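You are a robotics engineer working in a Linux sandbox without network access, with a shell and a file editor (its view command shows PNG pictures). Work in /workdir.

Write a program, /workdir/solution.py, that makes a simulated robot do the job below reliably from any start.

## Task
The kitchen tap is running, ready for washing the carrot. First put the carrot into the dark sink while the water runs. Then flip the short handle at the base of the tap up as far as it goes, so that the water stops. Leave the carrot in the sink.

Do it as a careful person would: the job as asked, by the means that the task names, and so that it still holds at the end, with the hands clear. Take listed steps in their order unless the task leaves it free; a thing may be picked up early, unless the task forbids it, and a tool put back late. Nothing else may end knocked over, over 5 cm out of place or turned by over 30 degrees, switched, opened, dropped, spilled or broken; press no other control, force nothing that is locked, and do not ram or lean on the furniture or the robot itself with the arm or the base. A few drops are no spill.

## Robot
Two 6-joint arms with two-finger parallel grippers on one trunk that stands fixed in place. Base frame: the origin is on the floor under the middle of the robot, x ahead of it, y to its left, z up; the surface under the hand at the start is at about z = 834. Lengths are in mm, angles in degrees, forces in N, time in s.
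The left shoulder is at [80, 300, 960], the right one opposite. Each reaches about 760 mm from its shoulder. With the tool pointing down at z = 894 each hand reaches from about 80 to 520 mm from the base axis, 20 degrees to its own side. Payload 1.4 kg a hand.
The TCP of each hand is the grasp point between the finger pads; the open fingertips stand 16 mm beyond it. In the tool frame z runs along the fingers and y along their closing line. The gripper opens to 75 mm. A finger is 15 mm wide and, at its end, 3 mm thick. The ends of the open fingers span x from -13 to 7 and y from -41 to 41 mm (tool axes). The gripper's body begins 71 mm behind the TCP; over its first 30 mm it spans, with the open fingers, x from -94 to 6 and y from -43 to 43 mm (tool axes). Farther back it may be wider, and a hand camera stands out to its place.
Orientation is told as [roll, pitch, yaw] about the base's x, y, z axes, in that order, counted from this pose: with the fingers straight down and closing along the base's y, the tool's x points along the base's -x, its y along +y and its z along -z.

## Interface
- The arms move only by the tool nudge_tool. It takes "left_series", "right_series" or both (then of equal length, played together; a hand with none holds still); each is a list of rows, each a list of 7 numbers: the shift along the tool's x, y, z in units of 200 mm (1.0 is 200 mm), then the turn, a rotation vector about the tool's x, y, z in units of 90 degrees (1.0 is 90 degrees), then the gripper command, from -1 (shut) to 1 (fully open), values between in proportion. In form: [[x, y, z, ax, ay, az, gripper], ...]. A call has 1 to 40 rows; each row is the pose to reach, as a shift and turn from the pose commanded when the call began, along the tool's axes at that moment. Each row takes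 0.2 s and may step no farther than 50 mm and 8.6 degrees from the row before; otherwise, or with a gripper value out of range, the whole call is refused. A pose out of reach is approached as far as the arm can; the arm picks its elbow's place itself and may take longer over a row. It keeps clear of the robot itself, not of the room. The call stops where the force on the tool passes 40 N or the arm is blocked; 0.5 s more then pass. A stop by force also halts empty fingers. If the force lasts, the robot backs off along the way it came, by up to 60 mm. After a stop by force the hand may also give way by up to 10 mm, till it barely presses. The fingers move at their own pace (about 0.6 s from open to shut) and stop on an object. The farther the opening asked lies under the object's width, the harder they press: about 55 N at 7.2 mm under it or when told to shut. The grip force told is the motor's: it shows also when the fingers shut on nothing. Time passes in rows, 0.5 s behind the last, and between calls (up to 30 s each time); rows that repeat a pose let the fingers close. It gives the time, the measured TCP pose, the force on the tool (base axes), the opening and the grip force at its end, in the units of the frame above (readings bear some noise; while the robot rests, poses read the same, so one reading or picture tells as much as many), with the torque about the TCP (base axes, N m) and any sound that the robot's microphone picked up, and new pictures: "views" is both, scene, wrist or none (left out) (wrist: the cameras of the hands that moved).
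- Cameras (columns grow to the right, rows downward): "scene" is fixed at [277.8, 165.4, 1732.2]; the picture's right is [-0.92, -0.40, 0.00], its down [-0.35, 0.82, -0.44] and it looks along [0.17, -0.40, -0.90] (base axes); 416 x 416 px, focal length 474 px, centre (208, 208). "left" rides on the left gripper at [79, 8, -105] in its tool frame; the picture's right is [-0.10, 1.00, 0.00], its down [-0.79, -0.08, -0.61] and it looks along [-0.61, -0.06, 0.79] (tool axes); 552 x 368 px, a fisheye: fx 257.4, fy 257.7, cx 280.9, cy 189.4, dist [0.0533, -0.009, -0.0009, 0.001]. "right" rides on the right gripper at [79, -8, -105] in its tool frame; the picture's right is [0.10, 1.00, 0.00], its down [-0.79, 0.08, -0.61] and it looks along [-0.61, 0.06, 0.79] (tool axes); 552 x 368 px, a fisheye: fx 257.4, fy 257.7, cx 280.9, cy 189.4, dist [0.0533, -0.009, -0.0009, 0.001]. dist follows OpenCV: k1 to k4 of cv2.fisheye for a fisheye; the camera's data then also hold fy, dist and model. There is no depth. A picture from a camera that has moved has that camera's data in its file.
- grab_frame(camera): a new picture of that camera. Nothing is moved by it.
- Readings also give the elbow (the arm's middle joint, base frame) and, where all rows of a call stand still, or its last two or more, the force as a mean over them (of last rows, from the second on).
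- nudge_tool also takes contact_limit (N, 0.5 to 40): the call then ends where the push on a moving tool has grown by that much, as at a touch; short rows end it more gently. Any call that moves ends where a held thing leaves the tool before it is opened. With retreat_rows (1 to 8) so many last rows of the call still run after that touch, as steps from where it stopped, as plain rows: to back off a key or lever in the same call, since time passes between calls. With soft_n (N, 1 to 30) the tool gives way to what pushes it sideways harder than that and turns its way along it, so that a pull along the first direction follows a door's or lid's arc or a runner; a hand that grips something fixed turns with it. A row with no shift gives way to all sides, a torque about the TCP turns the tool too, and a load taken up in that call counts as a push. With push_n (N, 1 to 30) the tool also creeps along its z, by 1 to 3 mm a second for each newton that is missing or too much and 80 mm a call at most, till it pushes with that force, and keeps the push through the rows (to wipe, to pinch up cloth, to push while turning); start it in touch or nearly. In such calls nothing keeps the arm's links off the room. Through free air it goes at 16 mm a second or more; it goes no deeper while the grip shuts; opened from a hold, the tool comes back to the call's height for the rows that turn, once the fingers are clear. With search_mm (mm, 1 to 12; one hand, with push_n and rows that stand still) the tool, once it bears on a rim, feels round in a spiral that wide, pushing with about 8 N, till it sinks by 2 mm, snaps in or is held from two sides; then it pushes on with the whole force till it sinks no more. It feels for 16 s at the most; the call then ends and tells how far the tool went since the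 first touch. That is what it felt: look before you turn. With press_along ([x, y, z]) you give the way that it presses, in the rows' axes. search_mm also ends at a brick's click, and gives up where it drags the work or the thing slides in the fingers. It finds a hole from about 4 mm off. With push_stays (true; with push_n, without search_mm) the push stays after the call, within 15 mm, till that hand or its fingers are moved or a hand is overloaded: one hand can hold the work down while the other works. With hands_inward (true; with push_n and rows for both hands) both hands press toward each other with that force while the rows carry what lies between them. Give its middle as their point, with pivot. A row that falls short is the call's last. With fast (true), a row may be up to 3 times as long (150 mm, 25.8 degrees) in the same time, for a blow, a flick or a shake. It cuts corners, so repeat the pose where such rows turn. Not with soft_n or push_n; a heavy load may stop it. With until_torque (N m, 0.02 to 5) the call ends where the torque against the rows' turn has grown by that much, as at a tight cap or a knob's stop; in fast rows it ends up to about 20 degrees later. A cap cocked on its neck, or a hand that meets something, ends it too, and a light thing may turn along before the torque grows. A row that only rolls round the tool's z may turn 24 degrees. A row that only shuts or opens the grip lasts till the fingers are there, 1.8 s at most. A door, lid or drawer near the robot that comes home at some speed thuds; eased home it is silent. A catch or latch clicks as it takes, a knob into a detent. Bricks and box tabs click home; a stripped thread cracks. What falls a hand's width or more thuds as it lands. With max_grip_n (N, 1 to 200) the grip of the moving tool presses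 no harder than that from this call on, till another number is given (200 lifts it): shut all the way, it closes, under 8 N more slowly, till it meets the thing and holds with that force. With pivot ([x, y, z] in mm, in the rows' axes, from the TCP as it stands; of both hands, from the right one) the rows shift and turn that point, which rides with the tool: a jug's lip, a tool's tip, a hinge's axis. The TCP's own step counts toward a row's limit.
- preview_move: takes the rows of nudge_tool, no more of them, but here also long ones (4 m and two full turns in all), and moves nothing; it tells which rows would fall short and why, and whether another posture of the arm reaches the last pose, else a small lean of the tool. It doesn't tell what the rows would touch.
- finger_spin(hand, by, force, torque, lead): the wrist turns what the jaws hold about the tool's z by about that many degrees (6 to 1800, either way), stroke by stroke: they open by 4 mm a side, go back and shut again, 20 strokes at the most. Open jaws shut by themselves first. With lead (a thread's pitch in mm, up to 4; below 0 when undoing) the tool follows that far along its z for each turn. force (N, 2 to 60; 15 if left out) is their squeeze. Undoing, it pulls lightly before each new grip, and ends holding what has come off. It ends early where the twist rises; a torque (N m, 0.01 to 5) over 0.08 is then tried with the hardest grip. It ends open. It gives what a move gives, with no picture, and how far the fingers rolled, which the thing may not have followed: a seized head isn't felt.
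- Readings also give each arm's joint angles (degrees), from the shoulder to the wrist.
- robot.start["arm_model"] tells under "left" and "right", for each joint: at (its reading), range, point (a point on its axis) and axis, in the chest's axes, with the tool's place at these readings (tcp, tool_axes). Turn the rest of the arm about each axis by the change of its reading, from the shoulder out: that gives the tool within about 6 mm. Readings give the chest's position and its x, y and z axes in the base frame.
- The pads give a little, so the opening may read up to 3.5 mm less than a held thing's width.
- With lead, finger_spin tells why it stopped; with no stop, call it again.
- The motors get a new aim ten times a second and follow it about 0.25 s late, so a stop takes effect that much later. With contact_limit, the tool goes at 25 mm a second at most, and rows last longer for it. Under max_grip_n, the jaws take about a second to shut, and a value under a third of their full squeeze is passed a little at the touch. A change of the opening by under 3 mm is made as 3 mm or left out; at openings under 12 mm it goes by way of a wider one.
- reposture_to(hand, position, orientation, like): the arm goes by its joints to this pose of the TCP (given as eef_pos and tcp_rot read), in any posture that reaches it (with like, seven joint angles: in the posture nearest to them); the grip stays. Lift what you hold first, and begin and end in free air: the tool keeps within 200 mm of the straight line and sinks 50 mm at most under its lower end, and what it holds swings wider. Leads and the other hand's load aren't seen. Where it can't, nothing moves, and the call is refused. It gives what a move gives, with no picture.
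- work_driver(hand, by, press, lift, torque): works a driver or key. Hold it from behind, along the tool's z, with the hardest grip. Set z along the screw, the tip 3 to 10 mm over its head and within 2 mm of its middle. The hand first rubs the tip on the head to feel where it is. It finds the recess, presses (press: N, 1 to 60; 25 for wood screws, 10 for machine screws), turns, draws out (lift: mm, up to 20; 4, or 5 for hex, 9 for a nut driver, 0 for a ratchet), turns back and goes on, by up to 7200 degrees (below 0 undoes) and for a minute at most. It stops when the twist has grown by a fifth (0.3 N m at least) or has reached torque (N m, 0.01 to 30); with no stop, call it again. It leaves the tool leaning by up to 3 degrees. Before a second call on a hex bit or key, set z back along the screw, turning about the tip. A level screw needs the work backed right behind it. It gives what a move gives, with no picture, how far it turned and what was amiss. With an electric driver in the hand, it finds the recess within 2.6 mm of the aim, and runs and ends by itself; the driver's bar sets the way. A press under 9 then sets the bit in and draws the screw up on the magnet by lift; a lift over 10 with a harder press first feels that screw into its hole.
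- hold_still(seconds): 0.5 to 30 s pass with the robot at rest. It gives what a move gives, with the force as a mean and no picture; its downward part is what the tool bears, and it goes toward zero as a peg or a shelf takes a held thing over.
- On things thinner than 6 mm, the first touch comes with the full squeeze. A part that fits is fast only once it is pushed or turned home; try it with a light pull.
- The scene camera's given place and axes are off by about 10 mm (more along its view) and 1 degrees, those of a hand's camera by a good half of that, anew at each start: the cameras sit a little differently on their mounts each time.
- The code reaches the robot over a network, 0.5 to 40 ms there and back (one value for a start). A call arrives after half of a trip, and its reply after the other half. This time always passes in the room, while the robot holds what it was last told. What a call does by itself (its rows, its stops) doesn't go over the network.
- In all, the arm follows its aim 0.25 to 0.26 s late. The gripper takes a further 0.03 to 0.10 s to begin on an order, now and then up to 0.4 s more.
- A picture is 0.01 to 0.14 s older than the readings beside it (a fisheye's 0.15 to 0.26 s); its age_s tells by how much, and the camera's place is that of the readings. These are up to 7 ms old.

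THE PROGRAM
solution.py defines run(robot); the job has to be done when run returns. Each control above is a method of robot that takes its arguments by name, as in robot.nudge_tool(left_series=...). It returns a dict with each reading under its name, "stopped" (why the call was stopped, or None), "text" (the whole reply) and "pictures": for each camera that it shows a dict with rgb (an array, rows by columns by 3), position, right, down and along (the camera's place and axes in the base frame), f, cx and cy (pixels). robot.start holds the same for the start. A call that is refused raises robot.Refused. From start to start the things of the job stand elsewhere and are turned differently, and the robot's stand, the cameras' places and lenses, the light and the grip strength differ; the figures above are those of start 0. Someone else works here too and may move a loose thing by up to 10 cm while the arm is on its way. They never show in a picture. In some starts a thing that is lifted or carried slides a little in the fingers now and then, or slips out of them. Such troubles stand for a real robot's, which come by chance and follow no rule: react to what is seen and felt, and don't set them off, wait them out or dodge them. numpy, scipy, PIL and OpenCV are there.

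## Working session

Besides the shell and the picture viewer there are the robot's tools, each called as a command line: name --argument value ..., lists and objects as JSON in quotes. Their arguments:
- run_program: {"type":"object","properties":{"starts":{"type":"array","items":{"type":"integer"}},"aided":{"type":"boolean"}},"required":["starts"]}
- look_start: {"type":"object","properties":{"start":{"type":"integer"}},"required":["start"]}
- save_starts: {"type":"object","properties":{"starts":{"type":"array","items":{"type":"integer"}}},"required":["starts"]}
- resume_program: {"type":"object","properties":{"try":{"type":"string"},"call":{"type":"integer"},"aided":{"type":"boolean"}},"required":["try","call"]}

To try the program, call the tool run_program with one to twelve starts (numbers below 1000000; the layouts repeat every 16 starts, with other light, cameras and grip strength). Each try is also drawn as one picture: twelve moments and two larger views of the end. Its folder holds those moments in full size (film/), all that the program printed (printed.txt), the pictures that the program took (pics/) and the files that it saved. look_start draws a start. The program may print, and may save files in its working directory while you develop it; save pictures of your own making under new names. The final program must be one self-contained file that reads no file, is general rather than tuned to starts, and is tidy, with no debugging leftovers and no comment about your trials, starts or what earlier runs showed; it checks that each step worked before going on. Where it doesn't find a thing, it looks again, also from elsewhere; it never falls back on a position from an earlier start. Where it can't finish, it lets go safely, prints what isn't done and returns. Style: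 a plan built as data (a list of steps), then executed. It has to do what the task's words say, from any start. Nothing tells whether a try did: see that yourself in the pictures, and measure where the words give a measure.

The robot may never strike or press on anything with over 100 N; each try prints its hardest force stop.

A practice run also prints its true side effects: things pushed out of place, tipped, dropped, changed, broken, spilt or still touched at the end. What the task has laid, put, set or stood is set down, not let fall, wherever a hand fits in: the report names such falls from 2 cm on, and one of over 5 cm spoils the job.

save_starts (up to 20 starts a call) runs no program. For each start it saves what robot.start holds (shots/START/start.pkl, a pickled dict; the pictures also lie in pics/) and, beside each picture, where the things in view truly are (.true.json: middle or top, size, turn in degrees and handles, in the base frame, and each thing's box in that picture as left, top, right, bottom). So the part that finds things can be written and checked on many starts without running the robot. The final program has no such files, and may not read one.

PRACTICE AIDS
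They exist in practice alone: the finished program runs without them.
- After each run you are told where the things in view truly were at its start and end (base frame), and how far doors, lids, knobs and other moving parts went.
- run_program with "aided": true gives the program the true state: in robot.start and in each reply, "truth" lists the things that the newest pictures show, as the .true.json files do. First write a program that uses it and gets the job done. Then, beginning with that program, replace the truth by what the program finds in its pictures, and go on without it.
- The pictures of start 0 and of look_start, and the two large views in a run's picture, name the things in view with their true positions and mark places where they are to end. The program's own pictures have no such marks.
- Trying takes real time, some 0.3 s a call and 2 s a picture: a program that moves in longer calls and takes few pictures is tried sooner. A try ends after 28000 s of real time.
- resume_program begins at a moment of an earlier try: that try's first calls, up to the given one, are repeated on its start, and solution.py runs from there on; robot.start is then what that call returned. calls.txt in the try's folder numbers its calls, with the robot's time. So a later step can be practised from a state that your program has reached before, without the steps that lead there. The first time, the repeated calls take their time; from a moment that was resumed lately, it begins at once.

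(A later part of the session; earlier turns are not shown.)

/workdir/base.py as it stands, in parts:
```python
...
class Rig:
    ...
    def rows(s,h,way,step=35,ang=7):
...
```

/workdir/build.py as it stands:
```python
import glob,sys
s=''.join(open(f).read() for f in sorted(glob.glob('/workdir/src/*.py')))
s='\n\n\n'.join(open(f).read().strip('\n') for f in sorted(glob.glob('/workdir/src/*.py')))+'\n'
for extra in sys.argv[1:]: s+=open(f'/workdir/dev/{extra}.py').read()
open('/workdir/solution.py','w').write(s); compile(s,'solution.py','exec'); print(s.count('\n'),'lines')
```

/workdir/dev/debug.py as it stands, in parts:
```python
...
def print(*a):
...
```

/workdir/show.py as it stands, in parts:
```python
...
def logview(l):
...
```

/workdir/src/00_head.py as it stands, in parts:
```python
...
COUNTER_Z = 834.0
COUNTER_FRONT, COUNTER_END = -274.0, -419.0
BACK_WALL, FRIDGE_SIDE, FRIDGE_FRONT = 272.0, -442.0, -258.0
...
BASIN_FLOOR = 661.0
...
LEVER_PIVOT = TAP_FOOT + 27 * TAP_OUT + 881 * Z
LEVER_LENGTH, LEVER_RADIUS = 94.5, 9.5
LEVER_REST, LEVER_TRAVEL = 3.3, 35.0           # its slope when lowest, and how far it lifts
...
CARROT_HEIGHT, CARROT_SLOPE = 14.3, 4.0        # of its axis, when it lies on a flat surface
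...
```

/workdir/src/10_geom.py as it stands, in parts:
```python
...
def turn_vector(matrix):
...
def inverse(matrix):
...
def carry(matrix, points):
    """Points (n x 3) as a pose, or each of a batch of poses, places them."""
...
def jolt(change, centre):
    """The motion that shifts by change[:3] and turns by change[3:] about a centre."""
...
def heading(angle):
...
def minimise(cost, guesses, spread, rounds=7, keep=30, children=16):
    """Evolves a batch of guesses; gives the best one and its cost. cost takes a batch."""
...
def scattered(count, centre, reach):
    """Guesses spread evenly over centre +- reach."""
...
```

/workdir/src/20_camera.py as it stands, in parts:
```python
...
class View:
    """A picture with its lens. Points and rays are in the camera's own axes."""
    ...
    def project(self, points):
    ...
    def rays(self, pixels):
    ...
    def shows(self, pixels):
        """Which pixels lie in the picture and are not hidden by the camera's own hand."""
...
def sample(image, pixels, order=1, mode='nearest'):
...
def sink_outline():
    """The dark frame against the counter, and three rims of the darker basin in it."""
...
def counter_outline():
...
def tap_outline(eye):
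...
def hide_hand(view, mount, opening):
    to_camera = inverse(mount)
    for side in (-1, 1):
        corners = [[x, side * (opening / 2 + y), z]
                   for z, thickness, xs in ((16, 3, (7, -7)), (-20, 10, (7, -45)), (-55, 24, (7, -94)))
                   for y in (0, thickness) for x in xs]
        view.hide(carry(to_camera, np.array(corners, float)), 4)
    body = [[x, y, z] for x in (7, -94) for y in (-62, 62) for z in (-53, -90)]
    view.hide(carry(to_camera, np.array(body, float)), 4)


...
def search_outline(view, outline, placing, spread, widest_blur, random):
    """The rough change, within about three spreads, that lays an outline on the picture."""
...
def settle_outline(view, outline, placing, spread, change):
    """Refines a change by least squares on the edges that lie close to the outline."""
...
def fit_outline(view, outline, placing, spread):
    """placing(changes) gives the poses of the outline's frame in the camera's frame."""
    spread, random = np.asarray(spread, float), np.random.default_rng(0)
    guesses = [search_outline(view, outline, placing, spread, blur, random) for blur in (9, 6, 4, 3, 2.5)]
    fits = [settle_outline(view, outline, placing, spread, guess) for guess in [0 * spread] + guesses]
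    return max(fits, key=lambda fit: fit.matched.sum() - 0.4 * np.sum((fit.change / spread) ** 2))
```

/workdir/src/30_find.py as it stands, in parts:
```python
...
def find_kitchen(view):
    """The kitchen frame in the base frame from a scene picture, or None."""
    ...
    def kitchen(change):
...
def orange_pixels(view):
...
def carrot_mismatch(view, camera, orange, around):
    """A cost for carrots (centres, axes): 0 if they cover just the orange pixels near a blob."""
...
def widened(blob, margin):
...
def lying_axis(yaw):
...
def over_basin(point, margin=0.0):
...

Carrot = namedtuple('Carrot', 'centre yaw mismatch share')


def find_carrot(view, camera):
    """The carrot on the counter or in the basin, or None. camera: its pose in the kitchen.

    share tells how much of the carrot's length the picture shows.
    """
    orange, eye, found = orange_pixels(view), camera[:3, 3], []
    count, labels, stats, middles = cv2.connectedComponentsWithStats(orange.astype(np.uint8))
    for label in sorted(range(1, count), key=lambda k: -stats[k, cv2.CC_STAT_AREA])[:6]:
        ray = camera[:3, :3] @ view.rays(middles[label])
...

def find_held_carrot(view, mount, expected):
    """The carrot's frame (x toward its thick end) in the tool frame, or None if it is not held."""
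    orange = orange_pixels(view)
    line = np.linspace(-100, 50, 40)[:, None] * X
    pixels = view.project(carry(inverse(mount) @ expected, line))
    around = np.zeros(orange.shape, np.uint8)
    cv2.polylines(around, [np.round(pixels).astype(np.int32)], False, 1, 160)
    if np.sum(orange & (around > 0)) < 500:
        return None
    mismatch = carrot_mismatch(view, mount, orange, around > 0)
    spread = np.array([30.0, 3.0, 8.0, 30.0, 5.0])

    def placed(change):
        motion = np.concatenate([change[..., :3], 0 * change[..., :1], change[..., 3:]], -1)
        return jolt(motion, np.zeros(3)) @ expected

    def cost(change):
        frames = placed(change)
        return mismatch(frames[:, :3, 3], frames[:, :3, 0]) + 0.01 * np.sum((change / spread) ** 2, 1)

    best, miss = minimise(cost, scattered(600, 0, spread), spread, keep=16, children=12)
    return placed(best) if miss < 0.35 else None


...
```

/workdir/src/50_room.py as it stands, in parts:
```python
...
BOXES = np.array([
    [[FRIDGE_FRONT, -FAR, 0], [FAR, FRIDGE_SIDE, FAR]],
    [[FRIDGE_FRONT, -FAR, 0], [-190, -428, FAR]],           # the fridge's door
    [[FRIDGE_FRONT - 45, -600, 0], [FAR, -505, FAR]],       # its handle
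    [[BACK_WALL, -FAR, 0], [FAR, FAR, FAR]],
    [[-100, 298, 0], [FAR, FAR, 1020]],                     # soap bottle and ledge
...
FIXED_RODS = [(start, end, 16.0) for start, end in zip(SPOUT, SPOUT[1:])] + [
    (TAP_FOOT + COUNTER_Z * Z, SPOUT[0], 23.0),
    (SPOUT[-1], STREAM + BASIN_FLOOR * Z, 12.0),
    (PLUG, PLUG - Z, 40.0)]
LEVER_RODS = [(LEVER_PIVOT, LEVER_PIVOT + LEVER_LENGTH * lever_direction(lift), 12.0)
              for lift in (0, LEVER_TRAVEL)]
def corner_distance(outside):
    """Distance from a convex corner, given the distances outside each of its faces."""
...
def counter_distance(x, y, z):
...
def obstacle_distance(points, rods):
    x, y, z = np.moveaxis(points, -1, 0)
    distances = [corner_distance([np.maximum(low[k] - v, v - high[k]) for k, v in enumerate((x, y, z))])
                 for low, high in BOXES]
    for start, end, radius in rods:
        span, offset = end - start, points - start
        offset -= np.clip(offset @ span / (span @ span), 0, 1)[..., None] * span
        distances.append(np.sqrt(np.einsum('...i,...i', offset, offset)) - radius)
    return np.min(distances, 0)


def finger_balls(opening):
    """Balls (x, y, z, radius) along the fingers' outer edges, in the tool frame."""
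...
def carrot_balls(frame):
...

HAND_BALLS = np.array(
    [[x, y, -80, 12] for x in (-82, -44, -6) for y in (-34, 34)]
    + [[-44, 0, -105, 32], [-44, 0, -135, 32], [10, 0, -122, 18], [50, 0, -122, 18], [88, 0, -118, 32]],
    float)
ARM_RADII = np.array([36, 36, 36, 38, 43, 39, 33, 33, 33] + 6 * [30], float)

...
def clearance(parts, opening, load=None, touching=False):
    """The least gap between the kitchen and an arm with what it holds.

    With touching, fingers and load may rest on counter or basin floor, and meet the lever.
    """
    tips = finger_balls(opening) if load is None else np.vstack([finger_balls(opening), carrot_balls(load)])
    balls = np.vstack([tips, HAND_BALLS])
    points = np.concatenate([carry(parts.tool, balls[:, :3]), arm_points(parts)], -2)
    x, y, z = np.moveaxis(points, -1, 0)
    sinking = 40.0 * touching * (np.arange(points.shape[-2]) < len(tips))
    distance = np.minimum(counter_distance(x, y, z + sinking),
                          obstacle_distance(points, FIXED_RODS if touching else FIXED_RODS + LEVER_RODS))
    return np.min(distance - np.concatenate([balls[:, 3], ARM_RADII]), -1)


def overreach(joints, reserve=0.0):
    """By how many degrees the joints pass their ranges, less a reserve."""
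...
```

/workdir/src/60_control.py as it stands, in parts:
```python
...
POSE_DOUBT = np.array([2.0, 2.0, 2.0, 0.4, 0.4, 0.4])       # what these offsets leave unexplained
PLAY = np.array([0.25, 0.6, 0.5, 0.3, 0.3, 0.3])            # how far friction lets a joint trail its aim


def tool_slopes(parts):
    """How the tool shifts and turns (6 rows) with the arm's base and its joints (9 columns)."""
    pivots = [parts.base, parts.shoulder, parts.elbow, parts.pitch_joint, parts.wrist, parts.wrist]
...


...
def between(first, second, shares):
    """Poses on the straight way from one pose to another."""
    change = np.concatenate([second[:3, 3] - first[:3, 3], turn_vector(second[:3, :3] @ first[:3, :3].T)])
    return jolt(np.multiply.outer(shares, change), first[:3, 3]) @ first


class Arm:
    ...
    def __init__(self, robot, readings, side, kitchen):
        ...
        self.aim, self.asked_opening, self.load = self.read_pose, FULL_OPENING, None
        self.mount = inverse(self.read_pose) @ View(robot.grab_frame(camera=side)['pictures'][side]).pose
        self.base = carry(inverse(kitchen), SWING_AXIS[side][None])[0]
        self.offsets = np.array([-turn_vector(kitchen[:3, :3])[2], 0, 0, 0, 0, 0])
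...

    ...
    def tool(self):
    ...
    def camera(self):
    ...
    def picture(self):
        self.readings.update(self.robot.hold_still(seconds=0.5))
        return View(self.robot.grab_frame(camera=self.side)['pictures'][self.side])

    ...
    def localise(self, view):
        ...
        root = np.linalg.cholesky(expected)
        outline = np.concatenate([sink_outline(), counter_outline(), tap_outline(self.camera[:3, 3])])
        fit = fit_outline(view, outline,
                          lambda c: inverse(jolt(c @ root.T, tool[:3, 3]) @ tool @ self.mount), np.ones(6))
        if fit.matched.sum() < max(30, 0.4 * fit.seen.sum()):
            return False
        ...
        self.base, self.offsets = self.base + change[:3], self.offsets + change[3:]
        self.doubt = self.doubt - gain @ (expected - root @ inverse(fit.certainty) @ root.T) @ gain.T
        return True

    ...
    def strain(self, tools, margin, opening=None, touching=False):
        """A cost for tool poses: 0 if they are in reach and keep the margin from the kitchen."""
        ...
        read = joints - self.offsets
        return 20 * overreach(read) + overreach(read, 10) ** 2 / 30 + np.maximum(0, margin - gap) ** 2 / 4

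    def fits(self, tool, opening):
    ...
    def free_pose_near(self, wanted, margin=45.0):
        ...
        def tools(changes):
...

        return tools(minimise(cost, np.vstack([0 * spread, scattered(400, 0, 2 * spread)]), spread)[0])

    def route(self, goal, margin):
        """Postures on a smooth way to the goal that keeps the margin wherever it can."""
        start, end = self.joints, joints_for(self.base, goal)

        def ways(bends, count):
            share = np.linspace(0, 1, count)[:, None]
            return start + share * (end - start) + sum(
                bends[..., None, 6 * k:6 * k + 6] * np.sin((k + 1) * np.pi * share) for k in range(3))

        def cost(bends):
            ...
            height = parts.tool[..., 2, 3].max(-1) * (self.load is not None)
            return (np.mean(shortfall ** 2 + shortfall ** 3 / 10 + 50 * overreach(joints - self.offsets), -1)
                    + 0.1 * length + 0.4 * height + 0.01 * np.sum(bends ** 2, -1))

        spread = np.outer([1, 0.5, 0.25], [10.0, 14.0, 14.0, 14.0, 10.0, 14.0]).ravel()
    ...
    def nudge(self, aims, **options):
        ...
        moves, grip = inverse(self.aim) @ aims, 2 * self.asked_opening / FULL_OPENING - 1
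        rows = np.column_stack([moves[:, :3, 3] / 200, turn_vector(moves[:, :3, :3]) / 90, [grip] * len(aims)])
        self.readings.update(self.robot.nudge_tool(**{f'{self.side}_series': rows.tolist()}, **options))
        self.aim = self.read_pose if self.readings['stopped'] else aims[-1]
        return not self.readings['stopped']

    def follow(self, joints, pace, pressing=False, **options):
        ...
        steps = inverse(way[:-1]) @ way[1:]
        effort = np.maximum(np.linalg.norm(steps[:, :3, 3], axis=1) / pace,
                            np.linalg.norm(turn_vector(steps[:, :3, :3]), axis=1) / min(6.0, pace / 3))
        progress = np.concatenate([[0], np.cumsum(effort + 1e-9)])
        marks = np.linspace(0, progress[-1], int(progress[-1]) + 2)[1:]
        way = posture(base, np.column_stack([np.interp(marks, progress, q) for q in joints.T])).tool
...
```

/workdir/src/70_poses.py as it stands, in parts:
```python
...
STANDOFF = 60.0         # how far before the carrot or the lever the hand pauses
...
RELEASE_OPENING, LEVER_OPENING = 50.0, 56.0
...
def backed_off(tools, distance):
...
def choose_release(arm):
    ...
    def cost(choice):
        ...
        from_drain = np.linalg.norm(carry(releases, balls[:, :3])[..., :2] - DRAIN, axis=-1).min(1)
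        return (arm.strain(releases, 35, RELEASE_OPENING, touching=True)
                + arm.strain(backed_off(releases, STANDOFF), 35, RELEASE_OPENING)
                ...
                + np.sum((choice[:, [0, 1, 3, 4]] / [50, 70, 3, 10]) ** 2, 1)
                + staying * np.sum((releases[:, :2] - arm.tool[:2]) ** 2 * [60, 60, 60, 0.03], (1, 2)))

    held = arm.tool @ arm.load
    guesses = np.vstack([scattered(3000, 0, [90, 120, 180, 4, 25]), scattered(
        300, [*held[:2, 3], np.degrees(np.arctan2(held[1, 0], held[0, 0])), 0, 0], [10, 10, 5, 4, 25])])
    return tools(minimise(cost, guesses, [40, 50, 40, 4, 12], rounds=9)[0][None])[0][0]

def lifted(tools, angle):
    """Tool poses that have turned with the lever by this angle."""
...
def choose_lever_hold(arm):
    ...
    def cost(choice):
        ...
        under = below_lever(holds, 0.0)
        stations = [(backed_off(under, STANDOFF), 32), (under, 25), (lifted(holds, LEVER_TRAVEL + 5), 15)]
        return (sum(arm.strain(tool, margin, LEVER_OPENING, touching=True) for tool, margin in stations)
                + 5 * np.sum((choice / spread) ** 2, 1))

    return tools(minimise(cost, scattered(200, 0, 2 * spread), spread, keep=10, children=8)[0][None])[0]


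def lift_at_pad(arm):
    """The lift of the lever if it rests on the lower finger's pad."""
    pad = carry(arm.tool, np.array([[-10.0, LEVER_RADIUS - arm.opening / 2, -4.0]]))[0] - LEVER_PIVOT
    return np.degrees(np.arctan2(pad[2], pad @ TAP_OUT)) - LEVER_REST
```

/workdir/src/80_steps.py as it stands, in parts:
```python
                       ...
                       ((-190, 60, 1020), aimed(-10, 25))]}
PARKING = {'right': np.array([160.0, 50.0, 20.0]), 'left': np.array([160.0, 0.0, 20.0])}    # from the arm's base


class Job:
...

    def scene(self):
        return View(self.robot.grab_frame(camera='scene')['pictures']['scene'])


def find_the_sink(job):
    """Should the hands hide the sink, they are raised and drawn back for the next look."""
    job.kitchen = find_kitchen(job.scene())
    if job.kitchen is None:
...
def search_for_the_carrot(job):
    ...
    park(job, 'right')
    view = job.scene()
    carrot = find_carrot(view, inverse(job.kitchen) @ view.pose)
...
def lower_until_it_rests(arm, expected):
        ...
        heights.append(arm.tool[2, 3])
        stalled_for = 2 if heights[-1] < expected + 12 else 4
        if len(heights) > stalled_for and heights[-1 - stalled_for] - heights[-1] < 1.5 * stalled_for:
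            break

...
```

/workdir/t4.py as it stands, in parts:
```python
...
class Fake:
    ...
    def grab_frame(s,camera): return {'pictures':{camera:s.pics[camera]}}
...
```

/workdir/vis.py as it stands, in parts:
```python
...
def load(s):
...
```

```bash
cd /workdir && cp -r src tmp/src_before && python - <<'E'
def rep(p,pairs):
    s=open(p).read()
    for a,b in pairs:
        assert s.count(a)==1,(p,a,s.count(a))
        s=s.replace(a,b)
    open(p,'w').write(s)
rep('src/20_camera.py',[
('''    to_camera = inverse(mount)
    for side in (-1, 1):
        corners = [[x, side * (opening / 2 + y), z]
                   for z, thickness, xs in ((16, 3, (7, -7)), (-20, 10, (7, -45)), (-55, 24, (7, -94)))
                   for y in (0, thickness) for x in xs]
''','''    to_camera, levels = inverse(mount), ((16, -7, 3), (-20, -45, 10), (-55, -94, 24))
    for side in (-1, 1):
        corners = [[x, side * (opening / 2 + y), z]
                   for z, back, thickness in levels for y in (0, thickness) for x in (7, back)]
'''),
('''    guesses = [search_outline(view, outline, placing, spread, blur, random) for blur in (9, 6, 4, 3, 2.5)]
    fits = [settle_outline(view, outline, placing, spread, guess) for guess in [0 * spread] + guesses]
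''','''    guesses = [0 * spread] + [search_outline(view, outline, placing, spread, blur, random)
                              for blur in (9, 6, 4, 3, 2.5)]
    fits = [settle_outline(view, outline, placing, spread, guess) for guess in guesses]
''')])
s=open('src/30_find.py').read()
old=s[s.index("def find_carrot(view"):s.index("def find_held_carrot")]
new='''def resting_places(eye, ray):
    """Where along a line of sight a carrot could lie: on the counter or on the basin's floor."""
    if ray[2] > -0.1:
        return
    on_counter, on_floor = (eye + ray * (surface + CARROT_HEIGHT - eye[2]) / ray[2]
                            for surface in (COUNTER_Z, BASIN_FLOOR))
    if (eye[2] > on_counter[2] and not over_basin(on_counter, -40)
            and COUNTER_FRONT - 40 < on_counter[0] < BACK_WALL
            and FRIDGE_SIDE - 15 < on_counter[1] < 400):
        yield on_counter
    at_rim = eye + ray * max(0.0, (COUNTER_Z - eye[2]) / ray[2])
    if over_basin(on_floor, 15) and over_basin(at_rim, 10):
        yield on_floor


def fit_carrot(view, camera, orange, around, spot):
    """The lying carrot near a spot that best covers the orange pixels there."""
    mismatch = carrot_mismatch(view, camera, orange, around)

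    def centres(guess):
        return spot + guess[..., :3] * [1, 1, 0] + guess[..., 3:] * heading(guess[..., 2])

    best, cost = minimise(lambda guesses: mismatch(centres(guesses), lying_axis(guesses[:, 2])),
                          scattered(900, [0, 0, 0, 20], [8, 8, 180, 65]), [8, 8, 20, 25],
                          keep=16, children=12)
    axis = centres(best) + np.linspace(-100, 50, 16)[:, None] * lying_axis(best[2])
    pixels = view.project(carry(inverse(camera), axis))
    share = np.mean(sample(orange.astype(np.uint8), pixels, order=0, mode='constant'))
    return Carrot(centres(best), (best[2] + 180) % 360 - 180, cost, share)


def find_carrot(view, camera):
    """The carrot on the counter or in the basin, or None. camera: its pose in the kitchen."""
    orange, eye, fits = orange_pixels(view), camera[:3, 3], []
    count, labels, stats, middles = cv2.connectedComponentsWithStats(orange.astype(np.uint8))
    areas = stats[:, cv2.CC_STAT_AREA]
    for label in sorted(range(1, count), key=lambda k: -areas[k])[:6]:
        for spot in resting_places(eye, camera[:3, :3] @ view.rays(middles[label])):
            pixel_size = np.linalg.norm(spot - eye) / view.focal[0]
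            if areas[label] * pixel_size ** 2 > 250:
                around = widened(labels == label, 60 / pixel_size)
                fits.append(fit_carrot(view, camera, orange, around, spot))
    found = [carrot for carrot in fits if carrot.mismatch < 0.35 and carrot.share > 0.25]
    return min(found, key=lambda carrot: carrot.mismatch - 0.3 * carrot.share, default=None)


'''
rep('src/30_find.py',[(old,new),
("Carrot = namedtuple(","# yaw points to the thick end; share tells how much of the carrot's length the picture shows.\nCarrot = namedtuple("),
('''        frames = placed(change)
        return mismatch(frames[:, :3, 3], frames[:, :3, 0]) + 0.01 * np.sum((change / spread) ** 2, 1)
''','''        frames, surprise = placed(change), np.sum((change / spread) ** 2, 1)
        return mismatch(frames[:, :3, 3], frames[:, :3, 0]) + 0.01 * surprise
''')])
rep('src/50_room.py',[
('''    x, y, z = np.moveaxis(points, -1, 0)
    distances = [corner_distance([np.maximum(low[k] - v, v - high[k]) for k, v in enumerate((x, y, z))])
                 for low, high in BOXES]
''','''    axes = list(enumerate(np.moveaxis(points, -1, 0)))
    distances = [corner_distance([np.maximum(low[k] - v, v - high[k]) for k, v in axes])
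                 for low, high in BOXES]
'''),
('''HAND_BALLS = np.array(
    [[x, y, -80, 12] for x in (-82, -44, -6) for y in (-34, 34)]
    + [[-44, 0, -105, 32], [-44, 0, -135, 32], [10, 0, -122, 18], [50, 0, -122, 18], [88, 0, -118, 32]],
    float)
''','''HAND_BALLS = np.array([[x, y, -80.0, 12] for x in (-82, -44, -6) for y in (-34, 34)] + [
    [-44, 0, -105, 32], [-44, 0, -135, 32],                         # the gripper's motor
    [10, 0, -122, 18], [50, 0, -122, 18], [88, 0, -118, 32]])       # the camera on its stalk
'''),
('''    tips = finger_balls(opening) if load is None else np.vstack([finger_balls(opening), carrot_balls(load)])
''','''    tips = np.vstack([finger_balls(opening)] + ([] if load is None else [carrot_balls(load)]))
'''),
('''    distance = np.minimum(counter_distance(x, y, z + sinking),
                          obstacle_distance(points, FIXED_RODS if touching else FIXED_RODS + LEVER_RODS))
''','''    rods = FIXED_RODS if touching else FIXED_RODS + LEVER_RODS
    distance = np.minimum(counter_distance(x, y, z + sinking), obstacle_distance(points, rods))
''')])
rep('src/60_control.py',[
("# how far friction lets a joint trail its aim","# how far a joint trails its aim"),
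('''    change = np.concatenate([second[:3, 3] - first[:3, 3], turn_vector(second[:3, :3] @ first[:3, :3].T)])
''','''    change = np.concatenate([second[:3, 3] - first[:3, 3],
                             turn_vector(second[:3, :3] @ first[:3, :3].T)])
'''),
('''        self.mount = inverse(self.read_pose) @ View(robot.grab_frame(camera=side)['pictures'][side]).pose
''','''        self.mount = inverse(self.read_pose) @ grab_view(robot, side).pose
'''),
("View(self.robot.grab_frame(camera=self.side)['pictures'][self.side])","grab_view(self.robot, self.side)"),
("def tool_slopes(parts):",'''def grab_view(robot, camera):
    return View(robot.grab_frame(camera=camera)['pictures'][camera])


def tool_slopes(parts):'''),
('''        outline = np.concatenate([sink_outline(), counter_outline(), tap_outline(self.camera[:3, 3])])
        fit = fit_outline(view, outline,
                          lambda c: inverse(jolt(c @ root.T, tool[:3, 3]) @ tool @ self.mount), np.ones(6))
''','''        camera = self.camera

        def placing(change):
            return inverse(jolt(change @ root.T, tool[:3, 3]) @ camera)

        outline = np.concatenate([sink_outline(), counter_outline(), tap_outline(camera[:3, 3])])
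        fit = fit_outline(view, outline, placing, np.ones(6))
'''),
('''        self.doubt = self.doubt - gain @ (expected - root @ inverse(fit.certainty) @ root.T) @ gain.T
''','''        remaining = root @ inverse(fit.certainty) @ root.T
        self.doubt = self.doubt - gain @ (expected - remaining) @ gain.T
'''),
('''        return 20 * overreach(read) + overreach(read, 10) ** 2 / 30 + np.maximum(0, margin - gap) ** 2 / 4
''','''        return (20 * overreach(read) + overreach(read, 10) ** 2 / 30
                + np.maximum(0, margin - gap) ** 2 / 4)
'''),
('''        return tools(minimise(cost, np.vstack([0 * spread, scattered(400, 0, 2 * spread)]), spread)[0])
''','''        guesses = np.vstack([0 * spread, scattered(400, 0, 2 * spread)])
        return tools(minimise(cost, guesses, spread)[0])
'''),
('''            return start + share * (end - start) + sum(
                bends[..., None, 6 * k:6 * k + 6] * np.sin((k + 1) * np.pi * share) for k in range(3))
''','''            waves = np.sin(np.pi * share * [1, 2, 3])
            return start + share * (end - start) + waves @ bends.reshape(bends.shape[:-1] + (3, 6))
'''),
('''            return (np.mean(shortfall ** 2 + shortfall ** 3 / 10 + 50 * overreach(joints - self.offsets), -1)
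                    + 0.1 * length + 0.4 * height + 0.01 * np.sum(bends ** 2, -1))
''','''            strain = shortfall ** 2 + shortfall ** 3 / 10 + 50 * overreach(joints - self.offsets)
            return strain.mean(-1) + 0.1 * length + 0.4 * height + 0.01 * np.sum(bends ** 2, -1)
'''),
('''        """Postures on a smooth way to the goal that keeps the margin wherever it can."""
''','''        """Postures on a smooth way to the goal that keeps the margin, and a load low."""
'''),
('''        rows = np.column_stack([moves[:, :3, 3] / 200, turn_vector(moves[:, :3, :3]) / 90, [grip] * len(aims)])
        self.readings.update(self.robot.nudge_tool(**{f'{self.side}_series': rows.tolist()}, **options))
''','''        rows = np.column_stack([moves[:, :3, 3] / 200, turn_vector(moves[:, :3, :3]) / 90,
                                np.full(len(aims), grip)])
        series = {f'{self.side}_series': rows.tolist()}
        self.readings.update(self.robot.nudge_tool(**series, **options))
'''),
('''        effort = np.maximum(np.linalg.norm(steps[:, :3, 3], axis=1) / pace,
                            np.linalg.norm(turn_vector(steps[:, :3, :3]), axis=1) / min(6.0, pace / 3))
        progress = np.concatenate([[0], np.cumsum(effort + 1e-9)])
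''','''        shifts, turns = np.linalg.norm([steps[:, :3, 3], turn_vector(steps[:, :3, :3])], axis=-1)
        effort = np.maximum(shifts / pace, turns / min(6.0, pace / 3))
        progress = np.concatenate([[0], np.cumsum(effort + 1e-9)])
''')])
rep('src/70_poses.py',[
('''        return (arm.strain(releases, 35, RELEASE_OPENING, touching=True)''','''        from_here = np.sum((releases[:, :2] - arm.tool[:2]) ** 2 * [60, 60, 60, 0.03], (1, 2))
        return (arm.strain(releases, 35, RELEASE_OPENING, touching=True)'''),
('''                + staying * np.sum((releases[:, :2] - arm.tool[:2]) ** 2 * [60, 60, 60, 0.03], (1, 2)))
''','''                + staying * from_here)
'''),
('''    guesses = np.vstack([scattered(3000, 0, [90, 120, 180, 4, 25]), scattered(
        300, [*held[:2, 3], np.degrees(np.arctan2(held[1, 0], held[0, 0])), 0, 0], [10, 10, 5, 4, 25])])
''','''    below = [*held[:2, 3], np.degrees(np.arctan2(held[1, 0], held[0, 0])), 0, 0]
    guesses = np.vstack([scattered(3000, 0, [90, 120, 180, 4, 25]),
                         scattered(300, below, [10, 10, 5, 4, 25])])
'''),
('''        stations = [(backed_off(under, STANDOFF), 32), (under, 25), (lifted(holds, LEVER_TRAVEL + 5), 15)]
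        return (sum(arm.strain(tool, margin, LEVER_OPENING, touching=True) for tool, margin in stations)
                + 5 * np.sum((choice / spread) ** 2, 1))

    return tools(minimise(cost, scattered(200, 0, 2 * spread), spread, keep=10, children=8)[0][None])[0]
''','''        stations = [(backed_off(under, STANDOFF), 32), (under, 25),
                    (lifted(holds, LEVER_TRAVEL + 5), 15)]
        return 5 * np.sum((choice / spread) ** 2, 1) + sum(
            arm.strain(tool, margin, LEVER_OPENING, touching=True) for tool, margin in stations)

    choice, _ = minimise(cost, scattered(200, 0, 2 * spread), spread, keep=10, children=8)
    return tools(choice[None])[0]
'''),
('''    pad = carry(arm.tool, np.array([[-10.0, LEVER_RADIUS - arm.opening / 2, -4.0]]))[0] - LEVER_PIVOT
''','''    on_the_pad = np.array([[-10.0, LEVER_RADIUS - arm.opening / 2, -4.0]])
    pad = carry(arm.tool, on_the_pad)[0] - LEVER_PIVOT
''')])
rep('src/80_steps.py',[
('''PARKING = {'right': np.array([160.0, 50.0, 20.0]), 'left': np.array([160.0, 0.0, 20.0])}    # from the arm's base
''','''# Where a hand waits, counted from its arm's base.
PARKING = {'right': np.array([160.0, 50.0, 20.0]), 'left': np.array([160.0, 0.0, 20.0])}
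'''),
('''        stalled_for = 2 if heights[-1] < expected + 12 else 4
        if len(heights) > stalled_for and heights[-1 - stalled_for] - heights[-1] < 1.5 * stalled_for:
''','''        patience = 2 if heights[-1] < expected + 12 else 4
        if len(heights) > patience and heights[-1 - patience] - heights[-1] < 1.5 * patience:
'''),
('''
    def scene(self):
        return View(self.robot.grab_frame(camera='scene')['pictures']['scene'])
''',''),
("find_kitchen(job.scene())","find_kitchen(grab_view(job.robot, 'scene'))"),
("view = job.scene()","view = grab_view(job.robot, 'scene')")])
E
awk 'length>100{print FILENAME": "FNR": "$0}' src/*.py; python build.py; cat > t7.py <<'E'
from show import *
import glob,re
# the refactored finder on logged pictures against what the earlier one printed
for d in sorted(glob.glob('runs/012_*'))[:5]:
    L=pickle.load(open(d+'/log.pkl','rb')); T=open(d+'/trace.txt').read()
    print(re.findall(r'find_carrot -> Carrot\((\[[^\]]*\] yaw -?\d+)',T))
    print('  ',[(c.centre.round(1).tolist(),round(c.yaw)) for c in (find_carrot(logview(l),l['tool']@l['mount']) for l in L if l['step'] in('find the carrot','line up with the carrot','see it in the sink'))])
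E
python t7.py
```

```text
1390 lines
['[-62.5 -395.0 848.3] yaw -14', '[-54.5 -397.9 848.3] yaw -13', '[-3.2 -63.6 675.3] yaw 72']
   [([-62.5, -395.0, 848.3], -14), ([-54.5, -397.9, 848.3], -13), ([-3.2, -63.6, 675.3], 72)]
['[-70.9 -364.0 848.3] yaw 158', '[-70.8 -364.5 848.3] yaw 158', '[-7.4 19.9 675.3] yaw -95']
   [([-70.9, -364.0, 848.3], 158), ([-70.8, -364.5, 848.3], 158), ([-7.4, 19.9, 675.3], -95)]
['[-44.4 -349.1 848.3] yaw -25', '[-43.7 -350.0 848.3] yaw -25', '[34.8 -2.9 675.3] yaw 78']
   [([-44.4, -349.1, 848.3], -25), ([-43.7, -350.0, 848.3], -25), ([34.8, -2.9, 675.3], 78)]
['[13.8 -287.4 848.3] yaw -9', '[22.5 -288.2 848.3] yaw -8', '[-14.7 -15.0 675.3] yaw 96']
   [([13.8, -287.4, 848.3], -9), ([22.5, -288.2, 848.3], -8), ([-14.7, -15.0, 675.3], 96)]
['[-45.2 -348.1 848.3] yaw -25', '[-43.6 -350.8 848.3] yaw -26', '[13.9 -7.6 675.3] yaw 89']
   [([-45.2, -348.1, 848.3], -25), ([-43.6, -350.8, 848.3], -26), ([13.9, -7.6, 675.3], 89)]
```

save_starts --starts '[1000,1001,1002,1003,1004,1005,1006,1007,1008,1009,1010,1011,1012,1013,1014,1015,1016,1017,1018,1019]'

```text
shots/1000: start.pkl, pics/000_scene.true.json, pics/000_right.true.json, pics/000_left.true.json
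shots/1001: start.pkl, pics/000_scene.true.json, pics/000_right.true.json, pics/000_left.true.json
shots/1002: start.pkl, pics/000_scene.true.json, pics/000_right.true.json, pics/000_left.true.json
shots/1003: start.pkl, pics/000_scene.true.json, pics/000_right.true.json, pics/000_left.true.json
shots/1004: start.pkl, pics/000_scene.true.json, pics/000_right.true.json, pics/000_left.true.json
shots/1005: start.pkl, pics/000_scene.true.json, pics/000_right.true.json, pics/000_left.true.json
shots/1006: start.pkl, pics/000_scene.true.json, pics/000_right.true.json, pics/000_left.true.json
shots/1007: start.pkl, pics/000_scene.true.json, pics/000_right.true.json, pics/000_left.true.json
shots/1008: start.pkl, pics/000_scene.true.json, pics/000_right.true.json, pics/000_left.true.json
shots/1009: start.pkl, pics/000_scene.true.json, pics/000_right.true.json, pics/000_left.true.json
shots/1010: start.pkl, pics/000_scene.true.json, pics/000_right.true.json, pics/000_left.true.json
shots/1011: start.pkl, pics/000_scene.true.json, pics/000_right.true.json, pics/000_left.true.json
shots/1012: start.pkl, pics/000_scene.true.json, pics/000_right.true.json, pics/000_left.true.json
shots/1013: start.pkl, pics/000_scene.true.json, pics/000_right.true.json, pics/000_left.true.json
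shots/1014: start.pkl, pics/000_scene.true.json, pics/000_right.true.json, pics/000_left.true.json
shots/1015: start.pkl, pics/000_scene.true.json, pics/000_right.true.json, pics/000_left.true.json
shots/1016: start.pkl, pics/000_scene.true.json, pics/000_right.true.json, pics/000_left.true.json
shots/1017: start.pkl, pics/000_scene.true.json, pics/000_right.true.json, pics/000_left.true.json
shots/1018: start.pkl, pics/000_scene.true.json, pics/000_right.true.json, pics/000_left.true.json
shots/1019: start.pkl, pics/000_scene.true.json, pics/000_right.true.json, pics/000_left.true.json
```

save_starts --starts '[1020,1021,1022,1023,1024,1025,1026,1027,1028,1029,1030,1031,1032,1033,1034,1035,1036,1037,1038,1039]'

```text
shots/1020: start.pkl, pics/000_scene.true.json, pics/000_right.true.json, pics/000_left.true.json
shots/1021: start.pkl, pics/000_scene.true.json, pics/000_right.true.json, pics/000_left.true.json
shots/1022: start.pkl, pics/000_scene.true.json, pics/000_right.true.json, pics/000_left.true.json
shots/1023: start.pkl, pics/000_scene.true.json, pics/000_right.true.json, pics/000_left.true.json
shots/1024: start.pkl, pics/000_scene.true.json, pics/000_right.true.json, pics/000_left.true.json
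shots/1025: start.pkl, pics/000_scene.true.json, pics/000_right.true.json, pics/000_left.true.json
shots/1026: start.pkl, pics/000_scene.true.json, pics/000_right.true.json, pics/000_left.true.json
shots/1027: start.pkl, pics/000_scene.true.json, pics/000_right.true.json, pics/000_left.true.json
shots/1028: start.pkl, pics/000_scene.true.json, pics/000_right.true.json, pics/000_left.true.json
shots/1029: start.pkl, pics/000_scene.true.json, pics/000_right.true.json, pics/000_left.true.json
shots/1030: start.pkl, pics/000_scene.true.json, pics/000_right.true.json, pics/000_left.true.json
shots/1031: start.pkl, pics/000_scene.true.json, pics/000_right.true.json, pics/000_left.true.json
shots/1032: start.pkl, pics/000_scene.true.json, pics/000_right.true.json, pics/000_left.true.json
shots/1033: start.pkl, pics/000_scene.true.json, pics/000_right.true.json, pics/000_left.true.json
shots/1034: start.pkl, pics/000_scene.true.json, pics/000_right.true.json, pics/000_left.true.json
shots/1035: start.pkl, pics/000_scene.true.json, pics/000_right.true.json, pics/000_left.true.json
shots/1036: start.pkl, pics/000_scene.true.json, pics/000_right.true.json, pics/000_left.true.json
shots/1037: start.pkl, pics/000_scene.true.json, pics/000_right.true.json, pics/000_left.true.json
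shots/1038: start.pkl, pics/000_scene.true.json, pics/000_right.true.json, pics/000_left.true.json
shots/1039: start.pkl, pics/000_scene.true.json, pics/000_right.true.json, pics/000_left.true.json
```

```bash
cd /workdir && cat > t8.py <<'E'
from lib import *
import sys
np.set_printoptions(suppress=True,precision=1)
E=[]
for s in range(int(sys.argv[1]),int(sys.argv[2])):
    st,t=load(s); K=find_kitchen(View(st['pictures']['scene']))
    if K is None: print(s,'NONE'); continue
    E.append([s,*(K[:2,3]-t['sink']['top'][:2]),turn_vector(K[:3,:3])[2]])
E=np.array(E); print(len(E),'max',abs(E[:,1:]).max(0),'rms',np.sqrt((E[:,1:]**2).mean(0)))
E
export OMP_NUM_THREADS=1 OPENBLAS_NUM_THREADS=1; (python t8.py 1000 1020 & python t8.py 1020 1040; wait); python build.py debug
```

```text
1028 NONE
1037 NONE
18 max [19.  16.1  1.6] rms [9.3 7.4 0.6]
1004 NONE
19 max [15.2 14.9  0.9] rms [9.  8.8 0.5]
1445 lines
```

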